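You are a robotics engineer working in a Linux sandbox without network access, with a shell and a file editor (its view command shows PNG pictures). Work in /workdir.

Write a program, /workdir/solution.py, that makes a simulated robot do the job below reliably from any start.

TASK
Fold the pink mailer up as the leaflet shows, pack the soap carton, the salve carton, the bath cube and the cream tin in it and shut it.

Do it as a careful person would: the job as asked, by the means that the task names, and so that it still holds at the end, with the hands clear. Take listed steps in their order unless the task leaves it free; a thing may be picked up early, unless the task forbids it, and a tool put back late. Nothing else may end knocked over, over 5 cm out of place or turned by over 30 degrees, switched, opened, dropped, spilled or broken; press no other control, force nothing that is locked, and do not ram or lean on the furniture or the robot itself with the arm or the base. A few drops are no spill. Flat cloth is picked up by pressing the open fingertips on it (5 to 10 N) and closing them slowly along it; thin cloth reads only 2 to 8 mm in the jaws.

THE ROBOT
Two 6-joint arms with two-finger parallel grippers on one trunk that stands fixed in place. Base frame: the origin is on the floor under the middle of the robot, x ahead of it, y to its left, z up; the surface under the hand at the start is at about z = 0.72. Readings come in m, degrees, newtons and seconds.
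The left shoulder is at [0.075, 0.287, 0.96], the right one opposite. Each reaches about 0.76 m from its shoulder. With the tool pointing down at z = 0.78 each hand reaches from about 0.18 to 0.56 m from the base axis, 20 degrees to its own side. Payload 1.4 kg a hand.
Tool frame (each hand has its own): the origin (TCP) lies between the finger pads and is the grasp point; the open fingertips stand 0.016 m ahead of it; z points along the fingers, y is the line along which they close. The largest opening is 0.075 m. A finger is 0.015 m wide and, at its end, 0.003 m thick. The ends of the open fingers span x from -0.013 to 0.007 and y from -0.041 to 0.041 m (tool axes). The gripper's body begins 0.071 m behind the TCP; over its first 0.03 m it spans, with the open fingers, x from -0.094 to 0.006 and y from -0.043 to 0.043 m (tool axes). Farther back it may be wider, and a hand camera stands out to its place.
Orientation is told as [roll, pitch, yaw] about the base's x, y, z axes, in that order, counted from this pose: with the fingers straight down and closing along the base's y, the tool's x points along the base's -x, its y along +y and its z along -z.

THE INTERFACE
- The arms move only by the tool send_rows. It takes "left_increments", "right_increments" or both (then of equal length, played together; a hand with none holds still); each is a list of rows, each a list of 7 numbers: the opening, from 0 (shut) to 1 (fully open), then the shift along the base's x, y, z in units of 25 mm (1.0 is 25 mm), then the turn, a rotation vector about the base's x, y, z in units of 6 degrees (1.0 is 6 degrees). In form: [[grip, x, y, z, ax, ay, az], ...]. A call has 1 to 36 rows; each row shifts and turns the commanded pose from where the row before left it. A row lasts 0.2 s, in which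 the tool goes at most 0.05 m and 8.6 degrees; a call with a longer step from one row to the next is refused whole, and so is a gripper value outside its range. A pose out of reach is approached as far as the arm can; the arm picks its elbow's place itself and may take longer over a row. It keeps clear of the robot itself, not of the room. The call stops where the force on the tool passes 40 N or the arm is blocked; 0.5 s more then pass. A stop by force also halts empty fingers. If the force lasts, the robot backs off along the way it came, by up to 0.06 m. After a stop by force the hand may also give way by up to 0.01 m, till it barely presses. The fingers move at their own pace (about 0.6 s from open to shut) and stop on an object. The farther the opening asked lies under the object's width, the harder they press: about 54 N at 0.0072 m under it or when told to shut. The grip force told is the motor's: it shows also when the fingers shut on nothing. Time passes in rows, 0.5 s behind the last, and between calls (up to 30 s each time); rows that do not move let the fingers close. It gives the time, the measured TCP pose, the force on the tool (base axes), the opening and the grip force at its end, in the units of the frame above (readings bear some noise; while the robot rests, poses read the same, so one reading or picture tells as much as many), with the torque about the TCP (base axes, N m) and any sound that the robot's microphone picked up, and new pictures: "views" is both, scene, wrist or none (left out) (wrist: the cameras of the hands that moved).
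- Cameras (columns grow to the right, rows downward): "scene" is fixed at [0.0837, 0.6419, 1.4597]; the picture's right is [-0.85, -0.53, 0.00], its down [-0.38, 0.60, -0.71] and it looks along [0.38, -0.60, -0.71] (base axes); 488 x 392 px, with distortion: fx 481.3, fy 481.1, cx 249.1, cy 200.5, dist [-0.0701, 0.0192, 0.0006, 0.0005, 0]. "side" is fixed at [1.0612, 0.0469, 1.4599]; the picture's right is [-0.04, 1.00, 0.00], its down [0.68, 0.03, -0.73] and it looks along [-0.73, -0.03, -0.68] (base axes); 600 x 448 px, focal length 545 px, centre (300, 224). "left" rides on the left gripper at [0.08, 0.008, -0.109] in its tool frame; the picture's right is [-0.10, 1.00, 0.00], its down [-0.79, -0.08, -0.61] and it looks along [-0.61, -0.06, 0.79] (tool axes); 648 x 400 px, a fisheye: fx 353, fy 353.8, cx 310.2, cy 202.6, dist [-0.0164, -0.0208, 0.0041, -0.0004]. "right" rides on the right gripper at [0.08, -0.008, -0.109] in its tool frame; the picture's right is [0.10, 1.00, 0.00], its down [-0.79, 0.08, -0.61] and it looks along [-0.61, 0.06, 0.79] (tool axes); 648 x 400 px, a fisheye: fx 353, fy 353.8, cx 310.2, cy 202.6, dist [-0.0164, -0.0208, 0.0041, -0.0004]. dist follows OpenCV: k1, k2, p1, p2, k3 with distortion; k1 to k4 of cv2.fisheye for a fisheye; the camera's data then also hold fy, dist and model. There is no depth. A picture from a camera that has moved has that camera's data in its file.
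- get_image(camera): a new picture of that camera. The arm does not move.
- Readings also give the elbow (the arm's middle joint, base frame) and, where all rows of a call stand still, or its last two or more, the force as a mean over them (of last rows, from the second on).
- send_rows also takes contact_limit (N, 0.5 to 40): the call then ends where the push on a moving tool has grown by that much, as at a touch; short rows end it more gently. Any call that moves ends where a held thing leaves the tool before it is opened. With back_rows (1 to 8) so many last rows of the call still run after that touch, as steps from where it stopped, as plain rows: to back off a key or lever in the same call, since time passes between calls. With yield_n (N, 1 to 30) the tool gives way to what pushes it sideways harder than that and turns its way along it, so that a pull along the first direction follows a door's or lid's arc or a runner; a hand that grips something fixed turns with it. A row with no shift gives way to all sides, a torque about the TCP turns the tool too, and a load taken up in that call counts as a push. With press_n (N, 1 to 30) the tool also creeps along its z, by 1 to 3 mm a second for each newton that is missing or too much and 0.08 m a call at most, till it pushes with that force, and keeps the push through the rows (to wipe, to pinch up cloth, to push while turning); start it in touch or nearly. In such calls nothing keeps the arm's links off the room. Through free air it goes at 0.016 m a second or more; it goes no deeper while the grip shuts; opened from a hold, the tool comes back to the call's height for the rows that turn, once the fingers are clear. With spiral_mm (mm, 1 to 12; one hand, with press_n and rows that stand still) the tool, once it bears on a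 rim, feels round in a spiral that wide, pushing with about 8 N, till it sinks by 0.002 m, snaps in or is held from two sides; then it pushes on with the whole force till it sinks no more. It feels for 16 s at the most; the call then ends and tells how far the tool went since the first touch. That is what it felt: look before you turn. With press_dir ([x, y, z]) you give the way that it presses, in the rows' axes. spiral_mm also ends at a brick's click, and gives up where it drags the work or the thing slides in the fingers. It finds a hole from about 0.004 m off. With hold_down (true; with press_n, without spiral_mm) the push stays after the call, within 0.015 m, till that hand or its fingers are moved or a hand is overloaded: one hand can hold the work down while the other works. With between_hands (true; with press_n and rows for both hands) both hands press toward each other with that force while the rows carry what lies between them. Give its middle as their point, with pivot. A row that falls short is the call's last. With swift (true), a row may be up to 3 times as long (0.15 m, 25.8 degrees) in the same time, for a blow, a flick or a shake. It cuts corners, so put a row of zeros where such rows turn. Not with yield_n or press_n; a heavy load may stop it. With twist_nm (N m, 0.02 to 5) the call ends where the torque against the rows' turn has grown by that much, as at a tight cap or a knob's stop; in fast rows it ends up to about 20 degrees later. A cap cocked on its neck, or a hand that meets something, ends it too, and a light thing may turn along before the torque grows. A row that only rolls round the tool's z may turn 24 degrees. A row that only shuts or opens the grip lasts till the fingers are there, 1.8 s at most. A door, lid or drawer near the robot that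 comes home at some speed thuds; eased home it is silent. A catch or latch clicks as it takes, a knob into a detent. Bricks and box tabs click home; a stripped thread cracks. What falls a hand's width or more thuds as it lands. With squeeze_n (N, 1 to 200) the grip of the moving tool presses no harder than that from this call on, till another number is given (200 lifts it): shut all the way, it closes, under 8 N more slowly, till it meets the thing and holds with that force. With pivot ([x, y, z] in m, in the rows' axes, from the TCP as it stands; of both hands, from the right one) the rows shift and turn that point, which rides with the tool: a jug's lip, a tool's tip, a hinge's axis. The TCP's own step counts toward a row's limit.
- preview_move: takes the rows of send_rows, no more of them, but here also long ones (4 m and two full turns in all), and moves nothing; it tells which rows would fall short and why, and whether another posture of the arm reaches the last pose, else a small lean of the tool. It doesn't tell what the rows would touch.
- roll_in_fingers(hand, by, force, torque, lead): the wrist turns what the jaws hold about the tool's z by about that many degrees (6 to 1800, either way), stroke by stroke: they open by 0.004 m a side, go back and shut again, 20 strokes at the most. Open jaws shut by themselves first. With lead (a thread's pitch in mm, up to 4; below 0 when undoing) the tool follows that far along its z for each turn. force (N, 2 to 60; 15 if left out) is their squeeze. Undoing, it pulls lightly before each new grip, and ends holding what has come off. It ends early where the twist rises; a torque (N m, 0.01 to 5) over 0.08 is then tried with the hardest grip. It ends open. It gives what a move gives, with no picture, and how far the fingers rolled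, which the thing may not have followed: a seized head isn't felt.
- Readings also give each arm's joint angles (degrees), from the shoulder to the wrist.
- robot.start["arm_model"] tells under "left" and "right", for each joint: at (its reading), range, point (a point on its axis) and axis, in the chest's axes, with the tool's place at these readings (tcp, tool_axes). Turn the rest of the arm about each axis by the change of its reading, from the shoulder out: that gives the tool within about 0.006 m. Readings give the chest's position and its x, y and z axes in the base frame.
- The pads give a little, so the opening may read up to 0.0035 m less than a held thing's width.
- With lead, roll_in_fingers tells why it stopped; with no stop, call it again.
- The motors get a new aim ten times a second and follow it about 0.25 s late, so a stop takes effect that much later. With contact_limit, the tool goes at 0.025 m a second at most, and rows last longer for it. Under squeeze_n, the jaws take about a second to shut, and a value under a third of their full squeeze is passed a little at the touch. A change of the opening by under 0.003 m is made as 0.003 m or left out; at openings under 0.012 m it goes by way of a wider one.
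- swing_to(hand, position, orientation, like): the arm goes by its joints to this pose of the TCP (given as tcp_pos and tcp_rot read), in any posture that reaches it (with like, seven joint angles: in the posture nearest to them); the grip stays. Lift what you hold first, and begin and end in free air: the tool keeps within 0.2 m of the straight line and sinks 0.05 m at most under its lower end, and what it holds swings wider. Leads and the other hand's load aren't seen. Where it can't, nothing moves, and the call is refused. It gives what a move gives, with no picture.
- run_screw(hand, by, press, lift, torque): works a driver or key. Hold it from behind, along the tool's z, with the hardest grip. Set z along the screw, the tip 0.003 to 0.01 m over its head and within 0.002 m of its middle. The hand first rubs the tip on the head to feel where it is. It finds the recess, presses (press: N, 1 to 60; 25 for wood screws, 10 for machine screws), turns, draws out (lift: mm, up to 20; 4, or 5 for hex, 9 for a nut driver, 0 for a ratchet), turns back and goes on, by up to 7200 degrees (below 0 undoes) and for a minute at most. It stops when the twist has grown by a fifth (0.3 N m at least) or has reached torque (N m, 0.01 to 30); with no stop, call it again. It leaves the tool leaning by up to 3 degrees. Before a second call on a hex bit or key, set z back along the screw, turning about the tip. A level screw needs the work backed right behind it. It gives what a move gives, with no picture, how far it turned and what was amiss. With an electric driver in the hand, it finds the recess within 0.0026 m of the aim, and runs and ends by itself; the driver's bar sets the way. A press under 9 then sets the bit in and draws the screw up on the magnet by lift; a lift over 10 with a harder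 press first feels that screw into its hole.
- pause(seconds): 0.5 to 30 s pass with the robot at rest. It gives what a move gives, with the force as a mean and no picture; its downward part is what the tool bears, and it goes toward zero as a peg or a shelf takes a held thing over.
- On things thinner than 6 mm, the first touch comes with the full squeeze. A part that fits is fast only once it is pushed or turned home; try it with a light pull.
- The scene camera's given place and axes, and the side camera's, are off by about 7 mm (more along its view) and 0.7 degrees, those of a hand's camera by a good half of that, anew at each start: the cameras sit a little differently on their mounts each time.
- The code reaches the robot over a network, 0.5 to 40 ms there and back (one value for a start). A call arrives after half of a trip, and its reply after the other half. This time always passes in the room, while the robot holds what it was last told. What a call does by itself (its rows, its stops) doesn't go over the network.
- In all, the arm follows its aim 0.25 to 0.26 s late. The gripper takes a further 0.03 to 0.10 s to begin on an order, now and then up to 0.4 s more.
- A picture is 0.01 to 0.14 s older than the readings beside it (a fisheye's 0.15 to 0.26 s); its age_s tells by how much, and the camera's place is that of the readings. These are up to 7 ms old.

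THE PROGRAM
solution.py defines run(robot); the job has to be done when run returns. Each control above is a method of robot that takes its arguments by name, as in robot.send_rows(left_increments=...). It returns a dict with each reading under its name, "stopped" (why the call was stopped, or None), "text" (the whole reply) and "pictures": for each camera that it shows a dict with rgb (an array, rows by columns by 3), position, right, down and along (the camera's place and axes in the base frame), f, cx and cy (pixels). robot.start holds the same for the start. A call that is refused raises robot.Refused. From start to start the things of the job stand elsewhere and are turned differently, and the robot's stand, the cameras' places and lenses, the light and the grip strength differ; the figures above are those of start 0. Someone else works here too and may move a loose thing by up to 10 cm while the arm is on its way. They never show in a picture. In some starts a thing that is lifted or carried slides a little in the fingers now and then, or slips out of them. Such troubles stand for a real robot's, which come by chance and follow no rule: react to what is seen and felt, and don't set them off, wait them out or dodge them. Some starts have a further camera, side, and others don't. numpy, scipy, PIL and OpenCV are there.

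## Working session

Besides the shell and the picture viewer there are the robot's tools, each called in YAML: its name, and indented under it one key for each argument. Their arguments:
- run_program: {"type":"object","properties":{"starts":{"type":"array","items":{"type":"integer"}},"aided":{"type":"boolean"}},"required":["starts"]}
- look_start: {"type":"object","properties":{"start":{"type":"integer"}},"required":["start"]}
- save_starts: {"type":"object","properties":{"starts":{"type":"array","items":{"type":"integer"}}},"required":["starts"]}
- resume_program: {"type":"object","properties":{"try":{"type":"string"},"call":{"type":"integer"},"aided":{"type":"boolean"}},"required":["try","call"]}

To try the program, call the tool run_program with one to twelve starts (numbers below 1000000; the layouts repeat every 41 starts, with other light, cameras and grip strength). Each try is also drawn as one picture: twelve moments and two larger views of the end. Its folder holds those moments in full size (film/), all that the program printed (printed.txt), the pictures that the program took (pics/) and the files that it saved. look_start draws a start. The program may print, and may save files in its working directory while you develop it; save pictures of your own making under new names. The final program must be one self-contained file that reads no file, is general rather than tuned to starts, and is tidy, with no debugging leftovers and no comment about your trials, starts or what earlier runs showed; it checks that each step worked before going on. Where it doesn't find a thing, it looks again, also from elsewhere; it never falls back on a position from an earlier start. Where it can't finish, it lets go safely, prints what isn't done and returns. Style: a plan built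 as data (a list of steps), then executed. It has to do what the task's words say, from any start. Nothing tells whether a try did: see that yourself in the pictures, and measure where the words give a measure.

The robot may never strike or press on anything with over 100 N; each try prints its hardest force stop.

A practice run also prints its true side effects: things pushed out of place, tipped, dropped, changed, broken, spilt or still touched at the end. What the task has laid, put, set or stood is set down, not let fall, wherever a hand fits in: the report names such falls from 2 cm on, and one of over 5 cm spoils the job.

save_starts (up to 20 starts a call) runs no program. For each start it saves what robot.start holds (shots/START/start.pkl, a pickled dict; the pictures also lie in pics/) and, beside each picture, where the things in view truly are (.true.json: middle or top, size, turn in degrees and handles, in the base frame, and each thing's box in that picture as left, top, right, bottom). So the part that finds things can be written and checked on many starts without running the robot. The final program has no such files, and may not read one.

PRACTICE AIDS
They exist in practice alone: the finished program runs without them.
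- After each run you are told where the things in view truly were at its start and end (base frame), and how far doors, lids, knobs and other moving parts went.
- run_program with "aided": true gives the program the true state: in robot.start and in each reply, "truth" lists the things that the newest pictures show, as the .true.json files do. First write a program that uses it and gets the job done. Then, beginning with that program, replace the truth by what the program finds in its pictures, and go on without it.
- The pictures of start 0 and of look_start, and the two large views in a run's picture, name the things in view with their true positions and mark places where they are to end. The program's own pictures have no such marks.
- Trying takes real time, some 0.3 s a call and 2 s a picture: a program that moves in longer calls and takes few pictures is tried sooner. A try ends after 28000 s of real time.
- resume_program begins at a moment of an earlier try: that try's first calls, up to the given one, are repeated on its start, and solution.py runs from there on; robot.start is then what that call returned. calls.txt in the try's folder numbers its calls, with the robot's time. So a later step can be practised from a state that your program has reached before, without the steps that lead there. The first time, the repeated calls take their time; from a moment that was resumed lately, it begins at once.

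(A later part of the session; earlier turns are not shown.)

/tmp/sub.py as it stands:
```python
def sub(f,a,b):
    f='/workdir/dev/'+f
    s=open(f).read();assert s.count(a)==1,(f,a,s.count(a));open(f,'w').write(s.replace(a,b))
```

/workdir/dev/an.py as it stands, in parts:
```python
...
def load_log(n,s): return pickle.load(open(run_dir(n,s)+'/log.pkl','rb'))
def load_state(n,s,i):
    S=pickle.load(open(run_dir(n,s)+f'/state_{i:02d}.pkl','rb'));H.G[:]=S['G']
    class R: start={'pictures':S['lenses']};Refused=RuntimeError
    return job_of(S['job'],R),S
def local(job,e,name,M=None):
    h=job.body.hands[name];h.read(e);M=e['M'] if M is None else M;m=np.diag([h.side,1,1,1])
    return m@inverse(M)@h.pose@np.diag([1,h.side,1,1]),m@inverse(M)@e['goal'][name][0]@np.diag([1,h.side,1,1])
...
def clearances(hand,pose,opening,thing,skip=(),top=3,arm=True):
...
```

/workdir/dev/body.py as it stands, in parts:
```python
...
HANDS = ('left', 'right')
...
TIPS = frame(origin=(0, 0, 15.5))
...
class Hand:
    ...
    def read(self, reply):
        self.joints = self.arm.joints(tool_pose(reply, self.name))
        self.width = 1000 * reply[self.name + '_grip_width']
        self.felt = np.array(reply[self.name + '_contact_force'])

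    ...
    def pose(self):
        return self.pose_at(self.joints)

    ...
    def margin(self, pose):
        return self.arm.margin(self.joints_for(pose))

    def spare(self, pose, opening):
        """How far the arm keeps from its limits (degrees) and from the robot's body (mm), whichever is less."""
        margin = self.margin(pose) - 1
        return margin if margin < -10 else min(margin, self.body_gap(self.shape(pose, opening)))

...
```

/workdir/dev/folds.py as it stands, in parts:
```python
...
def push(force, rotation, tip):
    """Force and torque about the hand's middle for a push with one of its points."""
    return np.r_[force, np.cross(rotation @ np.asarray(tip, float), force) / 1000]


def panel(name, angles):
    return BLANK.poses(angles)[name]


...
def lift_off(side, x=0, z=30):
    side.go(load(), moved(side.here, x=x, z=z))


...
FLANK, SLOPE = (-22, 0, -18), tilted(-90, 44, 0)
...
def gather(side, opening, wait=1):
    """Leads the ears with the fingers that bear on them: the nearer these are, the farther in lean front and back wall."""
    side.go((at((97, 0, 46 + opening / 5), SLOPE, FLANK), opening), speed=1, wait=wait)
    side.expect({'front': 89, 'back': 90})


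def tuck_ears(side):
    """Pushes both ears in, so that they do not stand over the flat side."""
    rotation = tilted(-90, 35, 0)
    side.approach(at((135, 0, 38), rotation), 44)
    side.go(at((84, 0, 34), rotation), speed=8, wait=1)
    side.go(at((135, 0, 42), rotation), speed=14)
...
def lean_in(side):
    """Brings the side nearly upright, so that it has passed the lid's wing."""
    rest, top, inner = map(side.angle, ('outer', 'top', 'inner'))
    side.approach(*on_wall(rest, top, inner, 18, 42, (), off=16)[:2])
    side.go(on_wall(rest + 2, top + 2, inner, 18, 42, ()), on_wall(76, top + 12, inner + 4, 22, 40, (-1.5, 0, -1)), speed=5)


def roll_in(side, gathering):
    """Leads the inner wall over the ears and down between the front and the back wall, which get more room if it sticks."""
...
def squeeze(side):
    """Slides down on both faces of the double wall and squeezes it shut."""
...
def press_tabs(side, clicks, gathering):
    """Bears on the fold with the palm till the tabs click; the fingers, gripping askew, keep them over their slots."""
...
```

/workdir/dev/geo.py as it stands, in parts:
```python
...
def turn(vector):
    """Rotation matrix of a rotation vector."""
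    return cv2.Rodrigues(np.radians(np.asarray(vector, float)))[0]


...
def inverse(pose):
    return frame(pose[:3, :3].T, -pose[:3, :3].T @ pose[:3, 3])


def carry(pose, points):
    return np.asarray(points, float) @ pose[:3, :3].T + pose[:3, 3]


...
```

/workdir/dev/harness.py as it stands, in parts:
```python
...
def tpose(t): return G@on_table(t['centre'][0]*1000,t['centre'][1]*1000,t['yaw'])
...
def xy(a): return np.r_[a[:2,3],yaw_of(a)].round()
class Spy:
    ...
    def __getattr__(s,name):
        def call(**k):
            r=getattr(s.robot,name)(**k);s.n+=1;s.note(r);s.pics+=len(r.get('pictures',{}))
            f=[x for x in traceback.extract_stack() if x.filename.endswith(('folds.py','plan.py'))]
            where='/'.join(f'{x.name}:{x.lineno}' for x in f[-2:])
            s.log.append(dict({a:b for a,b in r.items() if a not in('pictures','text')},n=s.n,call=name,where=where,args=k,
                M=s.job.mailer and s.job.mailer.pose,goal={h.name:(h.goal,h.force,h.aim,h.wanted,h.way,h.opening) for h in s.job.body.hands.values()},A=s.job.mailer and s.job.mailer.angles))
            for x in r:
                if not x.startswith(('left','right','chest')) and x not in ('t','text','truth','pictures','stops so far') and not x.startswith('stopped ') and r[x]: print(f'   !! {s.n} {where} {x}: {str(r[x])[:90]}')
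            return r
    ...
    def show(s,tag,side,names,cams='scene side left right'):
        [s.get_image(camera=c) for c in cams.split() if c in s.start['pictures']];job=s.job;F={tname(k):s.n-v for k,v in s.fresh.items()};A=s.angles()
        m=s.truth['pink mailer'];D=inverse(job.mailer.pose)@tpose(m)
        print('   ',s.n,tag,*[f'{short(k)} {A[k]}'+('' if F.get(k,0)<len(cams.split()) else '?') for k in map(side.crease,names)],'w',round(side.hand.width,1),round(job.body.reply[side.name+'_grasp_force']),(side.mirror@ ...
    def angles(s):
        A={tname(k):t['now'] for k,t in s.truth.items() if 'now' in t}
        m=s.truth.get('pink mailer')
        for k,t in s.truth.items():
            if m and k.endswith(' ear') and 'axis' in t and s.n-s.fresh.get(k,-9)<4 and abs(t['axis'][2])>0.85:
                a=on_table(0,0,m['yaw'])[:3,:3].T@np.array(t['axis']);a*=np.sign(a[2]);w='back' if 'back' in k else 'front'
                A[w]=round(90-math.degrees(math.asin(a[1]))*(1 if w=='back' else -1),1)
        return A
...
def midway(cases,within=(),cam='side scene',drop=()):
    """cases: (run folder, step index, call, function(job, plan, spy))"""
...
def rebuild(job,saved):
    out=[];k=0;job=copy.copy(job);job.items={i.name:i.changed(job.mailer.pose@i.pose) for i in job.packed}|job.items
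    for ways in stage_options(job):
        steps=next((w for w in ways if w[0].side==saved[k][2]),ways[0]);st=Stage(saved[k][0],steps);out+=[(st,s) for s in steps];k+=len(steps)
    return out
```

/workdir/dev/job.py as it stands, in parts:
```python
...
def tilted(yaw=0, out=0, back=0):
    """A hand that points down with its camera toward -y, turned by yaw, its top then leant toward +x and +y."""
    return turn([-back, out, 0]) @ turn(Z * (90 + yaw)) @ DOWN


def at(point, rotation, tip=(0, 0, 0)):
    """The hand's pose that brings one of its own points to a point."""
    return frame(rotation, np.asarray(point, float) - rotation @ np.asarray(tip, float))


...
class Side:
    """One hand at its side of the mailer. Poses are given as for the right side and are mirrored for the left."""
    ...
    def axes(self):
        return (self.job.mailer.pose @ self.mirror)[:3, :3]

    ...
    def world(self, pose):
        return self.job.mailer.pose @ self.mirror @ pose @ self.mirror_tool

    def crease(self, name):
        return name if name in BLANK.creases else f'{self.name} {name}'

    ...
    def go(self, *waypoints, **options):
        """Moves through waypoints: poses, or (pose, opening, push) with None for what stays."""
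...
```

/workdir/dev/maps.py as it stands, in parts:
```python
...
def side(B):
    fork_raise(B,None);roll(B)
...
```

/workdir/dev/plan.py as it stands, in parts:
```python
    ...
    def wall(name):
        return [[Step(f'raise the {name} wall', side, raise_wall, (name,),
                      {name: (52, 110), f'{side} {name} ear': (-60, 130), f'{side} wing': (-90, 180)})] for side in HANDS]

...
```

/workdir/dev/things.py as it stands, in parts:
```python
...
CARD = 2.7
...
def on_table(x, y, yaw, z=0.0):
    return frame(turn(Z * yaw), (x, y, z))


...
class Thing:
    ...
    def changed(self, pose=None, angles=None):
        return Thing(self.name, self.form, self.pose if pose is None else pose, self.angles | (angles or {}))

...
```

```bash
cd /workdir/runs; grep -h -o " front 1[2-9][0-9]" */out.txt | sort | uniq -c; grep -l " front 1[3-9][0-9]" */out.txt | tail -20; cat ../dev/things.py | sed -n 1,75p
```

```text
from geo import *

# ---------------------------------------------------------------- the things
# The mailer's frame: the origin is on the table under the middle of the bottom,
# x points to its right side, y to its back, z up.

CARD = 2.7


def mirrored(half):
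    return half + [(-x, y) for x, y in reversed(half) if x]


def arc(x, y, radius, begin, end, count=5):
    return [(x + radius * math.cos(a), y + radius * math.sin(a)) for a in np.radians(np.linspace(begin, end, count))]


def die_cut():
    """Panels as name: (parent, point of the crease, its axis, outline in the flat blank)."""
    panels = {
        'bottom': (None, (0, 0), Z, mirrored([(98.3, -54), (98.3, 54)])),
        'front': ('bottom', (0, -54), -X, mirrored(arc(0, -112, 11, 90, 0) + [(95, -112), (95, -54)])),
        'back': ('bottom', (0, 54), X, mirrored([(95, 54), (95, 111.7)])),
        'lid': ('back', (0, 111.7), X, mirrored([(87, 111.7), (87, 216.2)])),
        'tuck': ('lid', (0, 216.2), X, mirrored([(82, 216.2)] + arc(64, 249.3, 18, 0, 90))),
    }
    ear = [(95, 57), (145, 57), (145, 96), (120, 110), (95, 110)]
    wing = [(87, 115), (103, 119), (118, 131), (130, 147.5), (136, 161), (136, 192), (87, 211)]
    inner = [(163, 51), (219.7, 50), (219.7, 39), (222.3, 37), (222.3, 20), (219.7, 18)]
    inner += [(x, -y) for x, y in reversed(inner)]
    for side, s in (('right ', 1), ('left ', -1)):
        def own(points, sy=1):
            return [(s * x, sy * y) for x, y in points]
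        panels.update({
            side + 'front ear': ('front', (s * 95, 0), -s * Y, own(ear, -1)),
            side + 'back ear': ('back', (s * 95, 0), -s * Y, own(ear)),
            side + 'outer': ('bottom', (s * 98.3, 0), -s * Y,
                             own([(98.3, -55.3), (156.3, -55.3), (156.3, 55.3), (98.3, 55.3)])),
            side + 'top': (side + 'outer', (s * 156.3, 0), -s * Y, own([(156.3, -51), (163, -51), (163, 51), (156.3, 51)])),
            side + 'inner': (side + 'top', (s * 163, 0), -s * Y, own(inner)),
            side + 'wing': ('lid', (s * 87, 0), -s * Y, own(wing)),
        })
    return panels


def round_about(outline, step):
    """Evenly spaced points along an outline, and its direction at each."""
    corners, points, along = np.array(outline, float), [], []
    for a, b in zip(corners, np.roll(corners, -1, 0)):
        count = max(1, round(np.linalg.norm(b - a) / step))
        points += [a + (b - a) * index / count for index in range(count)]
        along += [(b - a) / count] * count
    return np.array(points), np.array(along)


def lifted(points, height):
    return np.c_[points, np.full(len(points), height)]


class Form:
    """Hinged slabs of one thickness, with points on their rims, round their faces and all over them."""

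    def __init__(self, parts, thickness):
        self.parts, self.thickness = parts, thickness
        rims, self.faces, clouds = [], [], []
        for index, (_, _, _, outline) in enumerate(parts.values()):
            ring, along = round_about(outline, 5.0)
            for height in (0, thickness):
                rims.append(np.c_[lifted(ring + along / 2, height), lifted(unit(along), 0),
                                  lifted(np.full(len(ring), thickness - 2 * height), index)])
            layers = np.linspace(0, thickness, 3 + int(thickness / 2))
            self.faces += [(index, lifted(round_about(outline, 12.0)[0], height)) for height in layers]
            rims += [np.array([[*corner, height, *Z, 0, index]]) for corner in outline for height in layers[2:-2:2]]
            contour = np.array(outline, np.float32)
            inner = [(x, y) for x in np.arange(ring[:, 0].min() + 3, ring[:, 0].max(), 7.0)
```

```bash
cd /workdir/runs; for r in 052_start37 053_start37 054_start37; do echo == $r; sed -n 5,20p $r/solution.py | cut -c1-220; cat $r/printed.txt | cut -c1-220 | tail -22; done
```

```text
== 052_start37
    B.M=frame(turn(Z*-74),[295,-37,0])
    drag3(B,385,0,-90);dry(B)
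    B.travel(B.oth,at([-200,-20,70],mo(-60,-20,0)),0)
    flip(B,B.own,[70,-112,0],-Y,mo(90),64,26);dry(B,front=14)
    O=mo(90,12,-22);w=36;tip=(0,w/2,0);u=76;e=-112
    B.travel(B.own,at([u,e-12,20],O,tip),w)
    hold(B,[-70,14,3],mo(-90,-32,-15),11);dry(B)
    B.go(own=[at([u,e-8,7],O,tip),(at([u,e+3,7],O,tip),None,[0,1,0])],say=False,speed=8);dry(B)
    arc=lambda a,r:at([u,-54-r*math.cos(math.radians(a)),1.5+r*math.sin(math.radians(a))],O,tip)
    F=lambda a,n=2:[0,n*math.sin(math.radians(a)),n*math.cos(math.radians(a))]
    B.go('130',own=[(arc(a,r),None,F(a)) for a,r in ((25,54),(45,52),(65,48),(90,46),(110,46),(122,46))],speed=6);B.ang('right');dry(B,front=124)
    B.go(oth=[(None,None,[0,0,0]),at([-85,18,12],mo(-90,-30,-15)),at([-175,15,40],mo(-90,-30,-15))],say=False);dry(B)
    B.go('150',own=[(arc(132,46),None,[0,1,-3]),(arc(142,46),None,[0,3,-8]),(arc(150,46),None,[0,5,-20])],speed=5,wait=2);B.ang('right');dry(B,front=150)
    B.go(own=[(arc(140,48),None,[0,0,0]),arc(110,50),arc(90,52),arc(70,64)],say=False,speed=6);B.ang('right','side',adopt=True);dry(B,front=85)
    B.save()
    59 at [12. -9.] 4 z0.721 t0 {}
62 set [ 70.4 -46.1   3.2] [  70.  -120.8    0.6] w 74.7 0.2 63 shut [ 70.6 -52.3   2.8] [  70.4 -116.7    0.8] w 64.4 2.8 64 load [ 73.2 -55.4  -0.9] [  73.  -119.4   -2.1] w 64.0 0.6 65 grip [ 73.8 -56.4  -0.8] [  73.7
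73 130 r [76.3 -6.8 48.3] off [-0.4  6.1  1.1] w 36.0
    74 at [1.1 1.9] 2 z0.721 t0 {'back': 76.4}
76 150 r [ 91.3 -18.7   9.4] off [ 14.6 -21.3 -21.8] w 35.9
    77 at [1.2 2.9] 1 z0.721 t0 {'front': 12.0}
    80 at [1.2 2.9] 1 z0.721 t0 {}
real 99 sim 169.6
== 053_start37
    O=mo(90,12,-28);w=36;tip=(0,w/2,0);u=76;e=-112
    B.go(own=[at([u,e-8,7],O,tip),(at([u,e+3,7],O,tip),None,[0,2.5,0])],say=True,speed=8);dry(B)
    arc=lambda a,r:at([u,-54-r*math.cos(math.radians(a)),1.5+r*math.sin(math.radians(a))],O,tip)
    F=lambda a,n=2:[0,n*math.sin(math.radians(a)),n*math.cos(math.radians(a))]
    B.go('130',own=[(arc(a,r),None,f) for a,r,f in ((25,54,[0,3.5,1]),(45,52,[0,3.5,1]),(65,48,[0,3,1]))]+[(arc(a,r),None,F(a,3)) for a,r in ((90,46),(110,46),(122,46))],speed=6);B.ang('right');dry(B,front=124)
    B.go(oth=[(None,None,[0,0,0]),at([-85,18,12],mo(-90,-30,-15)),at([-175,15,40],mo(-90,-30,-15))],say=False);dry(B)
    B.go('150',own=[(arc(132,46),None,[0,1,-3]),(arc(142,46),None,[0,3,-8]),(arc(150,46),None,[0,5,-20])],speed=5,wait=2);B.ang('right');dry(B,front=150)
    B.go(own=[(arc(140,48),None,[0,0,0]),arc(110,50),arc(90,52),arc(70,64)],say=False,speed=6);B.ang('right','side',adopt=True);dry(B,front=85)
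    B.save()
72  r [ 77.  -91.4  15.6] off [0.1 1.7 0.2] w 36.1
73 130 r [77.2 -6.4 51.6] off [0.3 7.3 2.7] w 36.0
    74 at [1.4 5.9] 4 z0.721 t0 {'back': 76.2, 'front': 11.5}
76 150 r [ 91.1 -22.4  11.1] off [ 14.2 -24.1 -21.7] w 35.7
    77 at [1.5 6.9] 3 z0.722 t0 {}
    80 at [1.5 6.9] 3 z0.721 t0 {}
real 20 sim 169.8
== 054_start37
    drag3(B,372,-55,-60,F=9);dry(B)
    B.travel(B.oth,at([-200,10,100],mo(-75,-15,0)),0);B.travel(B.own,at([120,-76,40],mo(0)),75)
    ph=B.A['front'];P=panel_poses({'front':ph})['front']
    B.save()
    flip(B,B.own,[145,-76,0],X,mo(0),64,29);dry(B,front_earR=15)
    pinch_ear(B,'front',43,60,ph,([-55,-15,3],mo(-90,-25,-10),8))
    B.go(oth=[(None,None,[0,0,0]),at([-70,-15,20],mo(-90,-25,-10)),at([-200,10,100],mo(-75,-15,0))],say=False)
    for phi,om,F in ((30,42,0),(60,30,0),(75,15,0),(90,-8,-1),(105,-25,-3),(120,-30,-4),(142,-36,-5)):
        B.go(f'crank {phi}',own=[(E('front',phi,om,43),None,[0,0,F])],speed=6,say=phi in (30,90,142));dry(B,phi,front=phi,front_earR=om)
    B.ang('right','side')
    B.go('back',own=[(E('front',120,-30,43),None,[0,0,-2]),E('front',105,-25,43),(E('front',90,-8,43),None,[0,0,0])],speed=8)
    B.go('let',own=[(None,24),(None,24),B.at(B.own)@frame(origin=-Z*50)],speed=10);B.ang('right','side',adopt=True)
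    B.save()
62 drag [-5.6  3.7  0.6] [-2.3  0.3 11.5] [ 5.3 14.1 -0.3] [2.3 2.8 9.5]
    64 at [-10.9  13.2] -4 z0.722 t0 {}
real 30 sim 145.6
68 set [ 76.5 -78.    3. ] [151.3 -77.9  -0.2] w 74.9 0.2 69 shut [ 81.5 -77.9   2.8] [146.5 -77.9  -0.1] w 65.1 5.9 70 load [ 82.7 -78.3   2.1] [147.8 -78.3  -0.5] w 65.1 6.0 71 grip [ 82.9 -78.3   2. ] [147.6 -78.4  -0
78 in r [124.7 -85.6  18.9] off [ 0.6 -2.5 -0.8] w 36.0
79 up r [ 99.1 -94.5  30.2] off [ 6.5  1.5 -0.2] w 36.1
80 shut r [107.8 -95.2  23.6] off [0.8 0.8 1.5] w 2.1
    81 at [ 0.9 -0.4] 0 z0.721 t0 {'front earR': 59.6, 'back': 75.7}
83 crank 30 r [114.1 -74.1  43.4] off [1.3 8.3 7.2] w 2.2
86 crank 90 r [119.3 -52.6  47.4] off [0.6 4.7 4. ] w 2.2
89 crank 142 r [115.8 -27.7  36.9] off [ 1.4  1.9 -1.4] w 2.2
    91 at [2.1 9. ] 0 z0.722 t0 {'front earR': -35.6, 'front': 138.6}
92 back r [119.5 -58.2  42.3] off [ 0.7 -0.9 -1. ] w 2.1
93 let r [156.2 -64.3  75.7] off [ 0.7 -0.9 -0.9] w 24.1
    95 at [2.6 5.4] 0 z0.721 t0 {'front earR': -3.1, 'front earL': -1.2}
real 124 sim 204.6
```

```bash
cd /workdir/dev; cat > /tmp/t.py <<'E'
from an import *
import folds as F
for s in (29,20,22):
    job,S=load_state(123,s,1);plan=rebuild(job,S['plan']);st,step=plan[1]
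    print(s,xy(st.stance),step.side,{k:round(v) for k,v in job.mailer.angles.items() if abs(v)>3})
    job.mailer=job.mailer.changed(st.stance);side=Side(job,step.side);wall='front';slant,along=43,24;sg=-1;ear='front ear'
    def on_ear(bend, fold, slant=slant, along=along, height=41):
        rotation = turn(Z * sg * slant) @ tilted(0, 90)
        return panel('right ' + ear, {wall: bend, 'right ' + ear: fold}) @ at((95 + along, sg * (54 + height), CARD / 2), rotation)
    for b,f in ((90,-8),(105,-25),(120,-30),(142,-36),(150,-30),(150,-36),(150,-42),(156,-25),(156,-30),(156,-36),(156,-42),(156,-50)):
        p=side.world(on_ear(b,f));m=job.mailer.changed(angles={'front':b,side.crease(ear):f})
        print('  ',b,f,round(side.hand.margin(p),1),round(side.hand.spare(p,2),1),clearances(side.hand,p,2,m,skip=(side.crease(ear),),top=4))
E
python3 - < /tmp/t.py
```

```text
29 [ 386. -101.  -66.] right {'back': 81}
   90 -8 30.7 29.7 front:19[6, 1, 0, 0] table:20[-94, -31, -68, 0] Rinner:22[-84, 29, -63, 0] Router:35[-6, 4, 0, 0]
   105 -25 39.0 38.0 front:19[6, 1, 0, 0] table:27[-94, 31, -68, 0] Router:36[-6, 4, 0, 0] Rinner:37[-84, 29, -63, 0]
   120 -30 29.0 28.0 front:19[6, 1, 0, 0] Router:36[-6, 4, 0, 0] table:39[-94, 31, -68, 0] bottom:42[-6, 4, 0, 0]
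   142 -36 11.4 10.4 Rwing:3[86, -8, -138, 19] front:19[6, 1, 0, 0] Router:32[-6, 4, 0, 0] table:35[-6, 4, 0, 0]
   150 -30 -6.8 -7.8 Rwing:4[86, -8, -138, 19] front:19[6, -1, 0, 0] Router:27[-6, 4, 0, 0] table:29[-6, 4, 0, 0]
   150 -36 0.7 -0.3 Rwing:-0[86, -8, -138, 19] front:19[6, -1, 0, 0] Router:29[0, 4, 0, 0] table:32[-6, 4, 0, 0]
   150 -42 1.5 0.5 Rwing:-3[86, -8, -138, 19] front:19[6, -1, 0, 0] Router:31[0, 4, 0, 0] table:33[6, 4, 0, 0]
   156 -25 -26.2 -27.2 front:19[6, 1, 0, 0] Router:21[-6, 4, 0, 0] Rwing:22[86, -8, -138, 19] table:24[-6, 4, 0, 0]
   156 -30 -16.4 -17.4 Rwing:19[86, -8, -138, 19] front:19[6, -1, 0, 0] Router:23[6, 4, 0, 0] table:26[6, 4, 0, 0]
   156 -36 -8.1 -9.1 Rwing:14[86, -8, -138, 19] front:19[6, 1, 0, 0] Router:25[6, 4, 0, 0] table:28[6, 4, 0, 0]
   156 -42 -1.2 -2.2 Rwing:10[60, -8, -138, 7] front:19[6, 1, 0, 0] Router:27[6, 4, 0, 0] table:30[6, 4, 0, 0]
   156 -50 -9.5 -10.5 Rwing:-0[60, -8, -138, 7] front:19[6, 1, 0, 0] Router:29[6, 4, 0, 0] bottom:31[6, 4, 0, 0]
20 [ 382.  101. -115.] left {'back': 80}
   90 -8 30.9 29.9 front:19[6, -1, 0, 0] table:20[-94, -31, -68, 0] Linner:22[-84, -29, -63, 0] Louter:35[-6, -4, 0, 0]
   105 -25 39.2 38.2 front:19[6, 1, 0, 0] table:27[-94, -31, -68, 0] Louter:36[-6, -4, 0, 0] Linner:37[-84, -29, -63, 0]
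   120 -30 29.7 28.7 front:19[6, -1, 0, 0] Louter:36[-6, -4, 0, 0] table:39[-94, -31, -68, 0] bottom:42[-6, -4, 0, 0]
   142 -36 11.9 10.9 Lwing:4[86, 8, -138, 19] front:19[6, 1, 0, 0] Louter:32[-6, -4, 0, 0] table:35[-6, -4, 0, 0]
   150 -30 -6.3 -7.3 Lwing:2[86, 8, -138, 19] front:19[6, -1, 0, 0] Louter:27[-6, -4, 0, 0] table:29[-6, -4, 0, 0]
   150 -36 1.3 0.3 Lwing:-3[86, 8, -138, 19] front:19[6, 1, 0, 0] Louter:29[-6, -4, 0, 0] table:32[-6, -4, 0, 0]
   150 -42 1.9 0.9 Lwing:-5[86, 8, -138, 19] front:19[6, -1, 0, 0] Louter:31[6, -4, 0, 0] lid:33[86, 8, -138, 19]
   156 -25 -25.9 -26.9 front:19[6, -1, 0, 0] Lwing:20[86, 8, -138, 19] Louter:22[-6, -4, 0, 0] table:24[-6, -4, 0, 0]
   156 -30 -15.9 -16.9 Lwing:16[86, 8, -138, 19] front:19[6, 1, 0, 0] Louter:24[6, -4, 0, 0] table:26[6, -4, 0, 0]
   156 -36 -7.5 -8.5 Lwing:12[86, 8, -138, 19] front:19[6, -1, 0, 0] Louter:25[6, -4, 0, 0] table:28[6, -4, 0, 0]
   156 -42 -0.6 -1.6 Lwing:8[86, 8, -138, 19] front:19[6, -1, 0, 0] Louter:27[6, -4, 0, 0] table:30[6, -4, 0, 0]
   156 -50 -9.1 -10.1 Lwing:-1[60, 8, -138, 7] front:19[6, -1, 0, 0] Louter:29[6, -4, 0, 0] lid:31[86, 8, -138, 19]
22 [ 368.   66. -124.] left {'back': 79}
   90 -8 29.4 28.4 front:19[6, -1, 0, 0] table:20[-94, -31, -68, 0] Linner:22[-84, -29, -63, 0] Louter:35[-6, -4, 0, 0]
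   105 -25 37.8 36.8 front:19[6, 1, 0, 0] table:27[-94, -31, -68, 0] Louter:36[-6, -4, 0, 0] Linner:37[-84, -29, -63, 0]
   120 -30 29.8 28.8 front:19[6, 1, 0, 0] Louter:36[-6, -4, 0, 0] table:39[-94, -31, -68, 0] bottom:42[-6, -4, 0, 0]
   142 -36 12.0 11.0 Lwing:5[86, 8, -138, 19] front:19[6, 1, 0, 0] Louter:32[-6, -4, 0, 0] table:35[-6, -4, 0, 0]
   150 -30 -6.2 -7.2 Lwing:-0[86, 8, -138, 19] front:19[6, 1, 0, 0] Louter:27[-6, -4, 0, 0] table:29[-6, -4, 0, 0]
   150 -36 1.7 0.7 Lwing:-5[86, 8, -138, 19] front:19[6, 1, 0, 0] Louter:29[-6, -4, 0, 0] table:32[-6, -4, 0, 0]
   150 -42 1.8 0.8 Lwing:-7[86, 8, -138, 19] front:19[6, 1, 0, 0] Louter:31[6, -4, 0, 0] lid:33[86, 8, -138, 19]Traceback (most recent call last):
  File "<stdin>", line 12, in <module>
  File "/workdir/dev/an.py", line 28, in clearances
    if arm: s=hand.shape(pose,opening)
              ~~~~~~~~~~^^^^^^^^^^^^^^
  File "/workdir/dev/body.py", line 132, in shape
    tool, points, axes = self.arm.chain(self.joints_for(pose) + self.offsets)
                                        ~~~~~~~~~~~~~~~~~~~~~~^~~~~~~~~~~~~~
TypeError: unsupported operand type(s) for +: 'NoneType' and 'float'
```

```bash
cd /workdir/dev; cat > /tmp/t.py <<'E'
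from an import *
for n,s in ((123,29),(123,20),(123,22),(123,31),(123,25),(122,6),(122,8)):
    L=load_log(n,s);print(n,s)
    for w in ('back','front'):
        out=[];last=None
        for e in L:
            tr={t['name']:t for t in e.get('truth') or []}
            v=None;m=tr.get('pink mailer')
            if 'pink mailer %s wall'%w in tr: v=tr['pink mailer %s wall'%w]['now']
            for k,t in tr.items():
                if v is None and m and k.endswith(w+' ear') and 'axis' in t and abs(t['axis'][2])>0.7:
                    a=on_table(0,0,m['yaw'])[:3,:3].T@np.array(t['axis']);a*=np.sign(a[2])
                    v=90-math.degrees(math.asin(a[1]))*(1 if w=='back' else -1)
            if v is not None and (last is None or abs(v-last)>=1.6) and e['n']<375:
                out.append(f"{e['where'].split('/')[-1].split(':')[0][:9]}@{e.get('t',0):.0f}:{v:.0f}");last=v
        print('  ',w,*out)
E
python3 - < /tmp/t.py
```

```text
123 29
   back prepare@9:-0 raise_wal@259:91 raise_wal@263:138 raise_wal@273:89 raise_wal@276:78 lead@314:73 take_stan@453:71 fold_ears@477:69 bear_on_e@686:62 gather@696:92 gather@698:88 gather@703:92
   front prepare@0:0 raise_wal@259:2 prise_up@341:-0 raise_wal@390:86 raise_wal@394:138 raise_wal@404:89 raise_wal@406:81 fold_ears@489:76 fold_ears@535:74 lean_in@694:76 gather@696:80 gather@698:77 gather@703:81
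123 20
   back prepare@6:-0 raise_wal@242:91 raise_wal@245:138 raise_wal@256:89 raise_wal@258:79 lead@321:75 lead@458:72 prise_up@583:70 bear_on_e@693:67 gather@703:92 gather@705:88 gather@710:91
   front prepare@0:0 raise_wal@394:85 raise_wal@398:139 raise_wal@408:88 raise_wal@410:81 fold_ears@506:76 lean_in@698:78 gather@703:81 gather@705:78 gather@710:82
123 22
   back prepare@0:-0 raise_wal@228:91 raise_wal@231:138 raise_wal@242:89 raise_wal@244:78 lead@268:73 lead@424:71 fold_ears@501:69 bear_on_e@657:67 gather@668:91 gather@669:86 gather@674:89
   front prepare@0:0 raise_wal@338:87 raise_wal@342:140 raise_wal@352:90 raise_wal@354:82 fold_ears@470:76 gather@668:88 gather@669:83 gather@674:88
123 31
   back prepare@5:-0 raise_wal@206:90 raise_wal@209:138 raise_wal@220:88 raise_wal@222:78 lead@264:73 lead@386:71 fold_ears@424:69 lean_in@626:66 gather@632:92 gather@634:87 gather@639:91 stand_up_@712:88
   front prepare@8:0 raise_wal@334:87 raise_wal@339:139 raise_wal@349:88 raise_wal@351:82 fold_ears@434:76 lean_in@629:77 gather@632:83 gather@634:79 gather@639:83 lift_off@658:88 press_tab@772:89
123 25
   back prepare@0:-0 raise_wal@223:91 raise_wal@227:137 raise_wal@237:89 raise_wal@240:78 lead@277:74 lead@415:72 fold_ears@448:69 gather@657:83 gather@658:80 gather@664:83 press_tab@675:85 press_tab@677:88 press_tab@792:89
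   front prepare@0:0 raise_wal@351:86 raise_wal@355:139 raise_wal@365:89 raise_wal@368:82 fold_ears@460:76 bear_on_e@647:74 gather@657:92 gather@658:88 gather@664:91 stand_up_@734:89 squeeze@790:88 press_tab@792:89
122 6
   back prepare@7:-0 raise_wal@190:91 raise_wal@193:137 raise_wal@204:88 raise_wal@206:78 drag@225:76 lead@230:72 take_stan@369:70 bear_on_e@586:68 gather@596:92 gather@597:88 gather@602:91 stand_up_@671:88
   front prepare@0:0 raise_wal@297:86 raise_wal@301:139 raise_wal@311:89 raise_wal@313:81 fold_ears@406:75 gather@596:85 gather@597:82 gather@602:87 press_tab@724:89
122 8
   back prepare@0:-0 raise_wal@246:91 raise_wal@250:138 raise_wal@260:88 raise_wal@263:79 lead@303:74 lead@425:71 fold_ears@461:69 bear_on_e@653:66 gather@663:92 gather@664:87 gather@670:91 stand_up_@736:88
   front prepare@0:0 raise_wal@376:87 raise_wal@380:138 raise_wal@391:89 raise_wal@393:81 fold_ears@473:75 gather@663:83 gather@664:78 gather@670:83 press_tab@680:88 press_tab@794:89
```

```bash
cd /workdir/dev; cat > /tmp/t.py <<'E'
from an import *
rows=[]
for d in sorted(glob.glob('/workdir/runs/12[123]_start*')):
    n,s=map(int,re.findall(r'(\d+)_start(\d+)',d)[0])
    try: job,S=load_state(n,s,6)
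    except Exception: continue
    L=load_log(n,s);o=[]
    for i,e in enumerate(L):
        if e['call']=='send_rows' and e['where'].split('/')[-1].startswith('gather') and len(o)<5:
            p,g=local(job,e,'left');f=carry(p,FLANK);A={}
            for x in L[i+1:i+3]:
                if x['call']!='get_image': break
                tr={t['name']:t for t in x.get('truth') or []};m=tr.get('pink mailer')
                for w in ('back','front'):
                    if 'pink mailer %s wall'%w in tr: A[w]=tr['pink mailer %s wall'%w]['now']
                    for k,t in tr.items():
                        if w not in A and m and k.endswith(w+' ear') and 'axis' in t and abs(t['axis'][2])>0.7:
                            a=on_table(0,0,m['yaw'])[:3,:3].T@np.array(t['axis']);a*=np.sign(a[2]);A[w]=90-math.degrees(math.asin(a[1]))*(1 if w=='back' else -1)
                if m: yt=carry(local(job,e,'left',tpose(m))[0],FLANK)[1]
            roll=math.degrees(math.asin(p[2,1]))
            o.append(f"w{e['left_grip_width']*1000:.0f} y{f[1]:+.1f}({yt:+.1f}) z{f[2]:.1f} r{roll:+.1f} F{A.get('front',0):.0f} B{A.get('back',0):.0f}")
    if o: print(n,s,' | '.join(o[:1]+o[2:3] if len(o)>2 else o))
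E
python3 - < /tmp/t.py
```

```text
122 1 w26 y+1.6(+1.3) z47.8 r+1.3 F84 B92 | w21 y+2.3(+1.2) z46.2 r+0.4 F85 B88
122 10 w26 y-2.5(-1.3) z44.1 r-1.5 F87 B92 | w22 y-2.7(-1.5) z42.7 r-1.7 F88 B91
122 11 w26 y-1.1(-1.7) z45.5 r-0.3 F83 B92 | w20 y-0.4(-2.9) z43.9 r-0.3 F84 B87
122 15 w26 y-0.0(-3.3) z45.0 r-0.5 F86 B92 | w21 y-0.3(-3.7) z43.7 r-0.5 F87 B91
122 24 w26 y-0.8(+0.3) z45.6 r-0.2 F89 B89 | w21 y-1.0(+0.1) z44.3 r-0.4 F89 B89
122 30 w26 y-3.8(-4.3) z43.7 r-1.2 F91 B92 | w21 y-3.8(-4.3) z42.7 r-1.0 F90 B90
122 37 w26 y-0.2(+0.9) z44.5 r-0.2 F85 B92 | w22 y+0.4(+1.4) z43.5 r+0.1 F85 B91
122 4 w27 y-0.2(+1.9) z46.8 r+0.3 F79 B92 | w22 y-0.4(+0.7) z45.0 r-0.3 F81 B91
122 6 w26 y-1.4(-2.4) z45.1 r-0.8 F85 B92 | w21 y-1.9(-1.9) z43.6 r-0.8 F87 B91
122 7 w26 y-2.6(-3.0) z44.9 r-1.3 F87 B91 | w21 y-2.8(-3.2) z43.4 r-1.5 F88 B91
122 8 w26 y-0.5(-0.3) z46.6 r-0.4 F83 B92 | w21 y-0.6(-1.5) z45.4 r-0.5 F83 B91
123 16 w26 y-1.2(-1.6) z46.1 r-0.3 F87 B90 | w21 y-1.5(-1.0) z44.5 r-0.3 F87 B90
123 17 w26 y-3.7(-3.1) z42.6 r-1.8 F92 B87 | w21 y-4.9(-4.3) z41.8 r-2.3 F91 B85
123 19 w26 y-0.4(-1.1) z45.7 r+0.2 F84 B92 | w21 y-0.5(-1.1) z44.4 r-0.4 F84 B91
123 20 w27 y-0.9(+0.4) z46.6 r+0.7 F81 B92 | w22 y-0.9(+0.4) z45.4 r+0.4 F82 B91
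123 22 w26 y-2.7(-3.5) z44.3 r-1.5 F88 B91 | w21 y-2.9(-3.7) z43.0 r-1.3 F88 B89
123 23 w26 y+0.3(-0.2) z46.1 r+0.3 F84 B91 | w21 y+0.6(+1.9) z44.7 r+0.3 F85 B91
123 25 w27 y-4.8(-4.0) z44.2 r-2.1 F92 B83 | w21 y-5.5(-4.7) z42.5 r-2.4 F91 B83
123 27 w26 y-2.7(-4.5) z44.6 r-1.0 F89 B90 | w21 y-2.6(-4.3) z43.0 r-1.0 F89 B89
123 29 w27 y+1.1(+0.8) z47.1 r+0.7 F80 B92 | w22 y+1.4(+0.8) z45.9 r+0.3 F81 B92
123 31 w26 y-0.1(+1.5) z45.9 r+0.1 F83 B92 | w21 y-0.5(+1.2) z44.4 r-0.0 F83 B91
```

```bash
cd /workdir/dev; cat > /tmp/t.py <<'E'
exec(open('/tmp/sub.py').read())
sub('folds.py','''    """Leads the ears with the fingers that bear on them: the nearer these are, the farther in lean front and back wall."""
    side.go((at((97, 0, 46 + opening / 5), SLOPE, FLANK), opening), speed=1, wait=wait)
''','''    """Leads the ears with the fingers that bear on them: the nearer these are, the farther in lean front and back wall.
    The finger that sticks better would draw the hand to its side and leave the other wall behind, so the hand steers."""
    middle, aside = at((97, -3, 46 + opening / 5), SLOPE, FLANK), (side.axes.T @ side.hand.force[:3])[1]
    for _ in range(4):
        side.go((middle, opening, push((0, aside, -13), SLOPE, FLANK)), speed=1, wait=wait)
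        off = carry(side.actual, FLANK)[1] - carry(middle, FLANK)[1]
        if abs(off) < 1.2:
            break
        aside = np.clip(aside - 0.5 * off, -4, 4)
''')
E
python3 - < /tmp/t.py; cat > /workdir/solution.py <<'E'
import sys; sys.path.insert(0,'/workdir/dev')
from harness import *
def fn(job,plan,spy):
    o=Side(job,'left');s=o.other;clicks=job.body.clicks
    o.go(at((99,5,60),SLOPE,FLANK),(None,None,push(-13*Z,SLOPE,FLANK)),speed=6,wait=1)
    def say(): print('   flank',carry(o.actual,FLANK),o.axes.T@o.hand.force[:3])
    say();lean_in(s);gather(o,27);say();roll_in(s,True);say();gather(o,22);say();squeeze(s);say();press_tabs(s,clicks,True);say();lift_off(o,x=10,z=35)
    spy.show('end',s,('front','back','top','inner','outer'))
run=midway([('123_start29',6,341,fn)],within=dict(gather=36,press_tabs=36,roll_in=36,squeeze=36))
E
```

```text
(no output)
```

resume_program:
  try: "123_start29"
  call: 341
  aided: true

```text
start 29: the program ran to its end; ended at 752 s after 102 calls; force stops 0; side effects: parcel right side is still touched; parcel right inner is still touched; parcel left back ear is still touched; picture: runs/128_start29/film.png
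truly, at the start (base frame, m): pink mailer middle [0.349, -0.056, 0.721], turned -68.0 degrees; soap carton middle [0.29, 0.313, 0.73], turned -77.0 degrees; pink mailer inside top [0.353, -0.054, 0.723], turned -68.0 degrees; salve carton middle [0.293, -0.323, 0.73], turned -99.0 degrees; bath cube middle [0.397, 0.344, 0.731], turned -79.0 degrees; cream tin middle [0.41, -0.317, 0.729], turned -100.0 degrees; pink mailer left wall top middle [0.289, 0.092, 0.721], turned to 0.0 degrees (shut 90.0, open 0.0); pink mailer left inner wall middle [0.277, 0.122, 0.721], turned to 0.0 degrees (shut 90.0, open 0.0); pink mailer left outer wall middle [0.301, 0.062, 0.721], turned to -0.0 degrees (shut 90.0, open 0.0); pink mailer right front ear middle [0.319, -0.196, 0.721], turned to -0.0 degrees (shut 90.0, open 0.0); pink mailer right outer wall middle [0.398, -0.174, 0.721], turned to -0.0 degrees (shut 90.0, open 0.0); pink mailer right wall top middle [0.41, -0.204, 0.721], turned to 0.0 degrees (shut 90.0, open 0.0); pink mailer left back ear middle [0.38, 0.085, 0.721], turned to 0.0 degrees (shut 90.0, open 0.0); pink mailer right inner wall middle [0.422, -0.233, 0.721], turned to 0.0 degrees (shut 90.0, open 0.0); pink mailer left front ear middle [0.229, 0.023, 0.721], turned to -0.0 degrees (shut 90.0, open 0.0); pink mailer front wall middle [0.273, -0.087, 0.721], turned to 0.0 degrees (shut 90.0, open 0.0)
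truly, at the end (base frame, m): pink mailer middle [0.407, -0.03, 0.722], turned -91.0 degrees; soap carton middle [0.295, 0.401, 0.73], turned -47.0 degrees; pink mailer inside top [0.411, -0.03, 0.723], turned -91.0 degrees; salve carton middle [0.293, -0.323, 0.73], turned -99.0 degrees; bath cube middle [0.397, 0.344, 0.731], turned -79.0 degrees; cream tin middle [0.411, -0.403, 0.729], turned -100.0 degrees; pink mailer right outer wall middle [0.405, -0.128, 0.751], turned to 90.2 degrees (shut 90.0, open 0.0); pink mailer right inner wall middle [0.405, -0.122, 0.754], turned to 116.3 degrees (shut 90.0, open 0.0); pink mailer right back ear middle [0.435, -0.125, 0.749], turned to 89.7 degrees (shut 90.0, open 0.0); pink mailer right wall top middle [0.405, -0.124, 0.781], turned to 63.5 degrees (shut 90.0, open 0.0); pink mailer right front ear middle [0.371, -0.124, 0.752], turned to 89.8 degrees (shut 90.0, open 0.0); pink mailer left back ear middle [0.438, 0.063, 0.748], turned to 93.1 degrees (shut 90.0, open 0.0); pink mailer left front ear middle [0.374, 0.07, 0.752], turned to 80.9 degrees (shut 90.0, open 0.0); pink mailer left lid wing middle [0.46, 0.078, 0.833], turned to 0.0 degrees (shut 90.0, open 0.0); pink mailer left outer wall middle [0.409, 0.098, 0.722], turned to 0.9 degrees (shut 90.0, open 0.0); pink mailer back wall middle [0.46, -0.031, 0.751], turned to 91.5 degrees (shut 90.0, open 0.0)
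truly, parts that move: pink mailer left wall top turns from 90 (shut) to 0 (open) degrees: 0 at the start, -0.8 to 0 on the way, -0.8 at the end; pink mailer left inner wall turns from 90 (shut) to 0 (open) degrees: 0 at the start, 0 to 0 on the way, 0 at the end; pink mailer left outer wall turns from 90 (shut) to 0 (open) degrees: -0 at the start, -0 to 0.9 on the way, 0.9 at the end; pink mailer right front ear turns from 90 (shut) to 0 (open) degrees: -0 at the start, -0 to 101.7 on the way, 89.8 at the end; pink mailer right outer wall turns from 90 (shut) to 0 (open) degrees: -0 at the start, -0 to 90.3 on the way, 90.2 at the end; pink mailer right wall top turns from 90 (shut) to 0 (open) degrees: 0 at the start, 0 to 80.6 on the way, 63.5 at the end; pink mailer left back ear turns from 90 (shut) to 0 (open) degrees: 0 at the start, 0 to 93.1 on the way, 93.1 at the end; pink mailer right inner wall turns from 90 (shut) to 0 (open) degrees: 0 at the start, 0 to 117 on the way, 116.3 at the end
ner 16 LFear 81 front 80 back 92 RBear 89 Rwing -3
    348 gather:203 2/2 l [72.3  0.2 48.8] w 27.4
    351 gather:203 2/2 l [71.5 -0.6 48.4] w 27.2 LBear 82
    354 gather:203 2/2 l [71.1 -0.7 48.5] w 27.2
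   flank [99.4 -0.6 46.5] [ -0.  -4. -13.]
    357 gather:203 4/4 l [71.3 -3.7 50.7] w 33.7 BOX [-2. -1.  1.] front 76 back 89
    360 roll_in:267 7/7 r [86.1 28.5 51.2] w 36.2 RFear 102 Router 89 Rinner 44 front 77
    363 roll_in:271 6/6 r [83.2 28.9 41.6] w 31.7 RFear 89 Router 88 Rtop 65 Rinner 70 back 91
   flank [100.1  -4.4  48.6] [ -0.  -4. -13.]
    366 gather:203 4/4 l [71.  -6.9 47.1] w 21.8 Rtop 71 LBear 86 Rinner 65 LFear 83 front 82 back 92
    369 gather:203 2/2 l [70.6 -6.2 46.8] w 21.8 Router 87
    372 gather:203 2/2 l [70.7 -5.6 47.4] w 21.6 Rtop 72
    375 gather:203 2/2 l [70.4 -4.6 47.5] w 21.6
   flank [98.7 -4.7 45.4] [  0.    0.9 -13. ]
    378 squeeze:278 8/8 r [81.6 27.1 16.7] w 32.4 Router 89 Rtop 81 Rinner 76
    381 squeeze:279 12/12 r [93.7 25.5 18.1] w 9.2 N 50 BOX [-3. -3.  1.] Rtop 67 LBear 88 Rinner 113
   flank [97.5 -3.5 45.4] [  0.    0.9 -13. ]
    384 press_tabs:293 5/5 r [93.7 23.6 14. ] w 15.7 N 2 Rtop 69 Rinner 108 LFear 81
    387 press_tabs:294 6/6 r [95.  23.8 13.8] w 12.8 N 6 Rinner 111
    390 press_tabs:295 9/9 r [96.6 21.6  8.8] w 13.5 N 10 front 83
    393 gather:203 4/4 l [69.6 -0.9 45.9] w 14.9 Rtop 71
    396 gather:203 3/3 l [69.4 -2.3 45.9] w 15.1
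    399 press_tabs:298 4/4 r [95.2 22.6  8.9] w 17.8 Rinner 108
    402 press_tabs:301 12/12 r [95.1 23.9 14.3] w 8.5 N 48 Rtop 63 LBear 91 Rinner 117
    405 press_tabs:293 4/4 r [94.2 21.7 11.4] w 17.3 Rtop 70 Rinner 108 front 82
    408 press_tabs:294 6/6 r [95.8 21.9 11.2] w 13.9 N 7 Rinner 110
    411 press_tabs:295 9/9 r [97.2 18.7  6.1] w 13.9 N 7 Rtop 71
    414 gather:203 3/3 l [68.6 -0.9 45.4] w 12.1
    417 gather:203 3/3 l [68.1 -2.2 45.5] w 12.2
    420 press_tabs:298 4/4 r [96.7 19.5  6.8] w 17.3 Rinner 108
    423 press_tabs:301 12/12 r [95.1 23.1 14. ] w 8.5 N 49 Rtop 63 Rinner 116
    426 press_tabs:293 4/4 r [94.2 19.9 11.2] w 16.9 Rtop 68 Rinner 109
    429 press_tabs:294 6/6 r [95.6 20.1 11.1] w 13.5 N 10 Rinner 111
    432 press_tabs:295 9/9 r [97.  16.6  6.3] w 13.5 N 10 Rtop 70
    435 gather:203 3/3 l [67.6 -2.5 45.4] w 12.2
    438 press_tabs:298 4/4 r [95.7 18.6  7.8] w 17.8 Rinner 108
    441 press_tabs:301 12/12 r [95.2 22.  12.8] w 8.5 N 46 Rtop 64 LBear 93 Rinner 116
STOPPED the tabs do not click
end call 443 t 752 real 191
```

```bash
cd /workdir/dev; cat > /tmp/t.py <<'E'
from an import *
for d in sorted(glob.glob('/workdir/runs/12[23]_start*')):
    n,s=map(int,re.findall(r'(\d+)_start(\d+)',d)[0])
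    try: job,S=load_state(n,s,6)
    except Exception: continue
    L=load_log(n,s);o=[];k=0
    for i,e in enumerate(L):
        if e['call']=='pause' and 'raise_wall' in e['where'] and k<2:
            name=[h for h in HANDS if h+'_increments' in next(x for x in L[i-1::-1] if x['call']=='send_rows')['args']][0]
            h=job.body.hands[name];h.read(e);M=e['M'];sg=(1,-1)[k];k+=1
            tcp=(h.pose@inverse(TIPS))[:3,3];F=np.array(e[name+'_contact_force']);T=np.array(e[name+'_wrist_torque'])
            p=carry(M,(0,54*sg,2));tau=(np.cross(tcp-p,F)/1000+T)@M[:3,0]*sg
            o.append(f"{'BF'[k-1]} {name[0]} tau {tau:.2f} F {M[:3,:3].T@F}")
    print(n,s,*o)
E
python3 - < /tmp/t.py
```

```text
122 1 B l tau -0.38 F [-1.7 -0.3  7.4] F r tau -0.36 F [ 0.2 -0.4  7.2]
122 10 B l tau -0.34 F [-1.1  0.2  5.5] F l tau -0.47 F [ 0.3 -2.7  5.9]
122 11 B l tau -0.39 F [-1.  -0.1  7.6] F r tau -0.53 F [-0.9 -3.3  6.9]
122 15 B l tau -0.35 F [0.1 1.7 4.8] F r tau -0.44 F [-0.3 -3.   6.9]
122 24 B l tau -0.34 F [-1.5 -1.   7.2] F r tau -0.42 F [-0.8 -1.9  5.2]
122 30 B l tau -0.44 F [-2.7 -0.3  9.2] F l tau -0.37 F [ 0.8 -2.5  3.9]
122 37 B l tau -0.34 F [-1.9 -0.2  7.9] F l tau -0.40 F [ 0.8 -2.9  4.8]
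122 4 B r tau -0.48 F [2.5 0.5 8.5] F l tau -0.41 F [ 0.9 -1.5  6.3]
122 6 B r tau -0.43 F [ 1.1 -0.2  9.1] F r tau -0.41 F [-0.3 -2.2  5.4]
122 7 B l tau -0.42 F [-0.5  0.7  5.9] F l tau -0.41 F [ 0.2 -2.2  5.7]
122 8 B l tau -0.40 F [-1.1  1.   6.4] F r tau -0.42 F [-0.2 -2.1  6.8]
123 16 B l tau -0.38 F [-1.7  0.8  8.2] F r tau -0.47 F [-0.6 -2.5  6.1]
123 17 B r tau -0.37 F [ 2.5 -0.   7.2] F l tau -0.35 F [-0.2 -0.8  5.2]
123 19 B r tau -0.35 F [ 1.  -0.4  6.8] F l tau -0.46 F [ 0.3 -2.   6.1]
123 20 B r tau -0.42 F [2.7 0.2 8. ] F l tau -0.37 F [ 0.5 -1.8  6. ]
123 22 B l tau -0.45 F [-2.7 -0.7  9.2] F l tau -0.39 F [ 0.3 -1.9  5.9]
123 23 B r tau -0.49 F [1.6 0.8 7.5] F l tau -0.51 F [ 0.1 -2.6  5.9]
123 25 B l tau -0.43 F [-1.1  0.6  7.4] F r tau -0.42 F [-0.5 -2.   6.5]
123 27 B l tau -0.40 F [-0.7  0.4  6.6] F l tau -0.39 F [ 1.5 -1.3  6.1]
123 29 B l tau -0.28 F [-0.4 -0.5  5.9] F r tau -0.40 F [-0.9 -1.3  5.7]
123 31 B r tau -0.34 F [ 3.  -0.3  6.7] F l tau -0.51 F [-0.9 -3.1  6.3]
```

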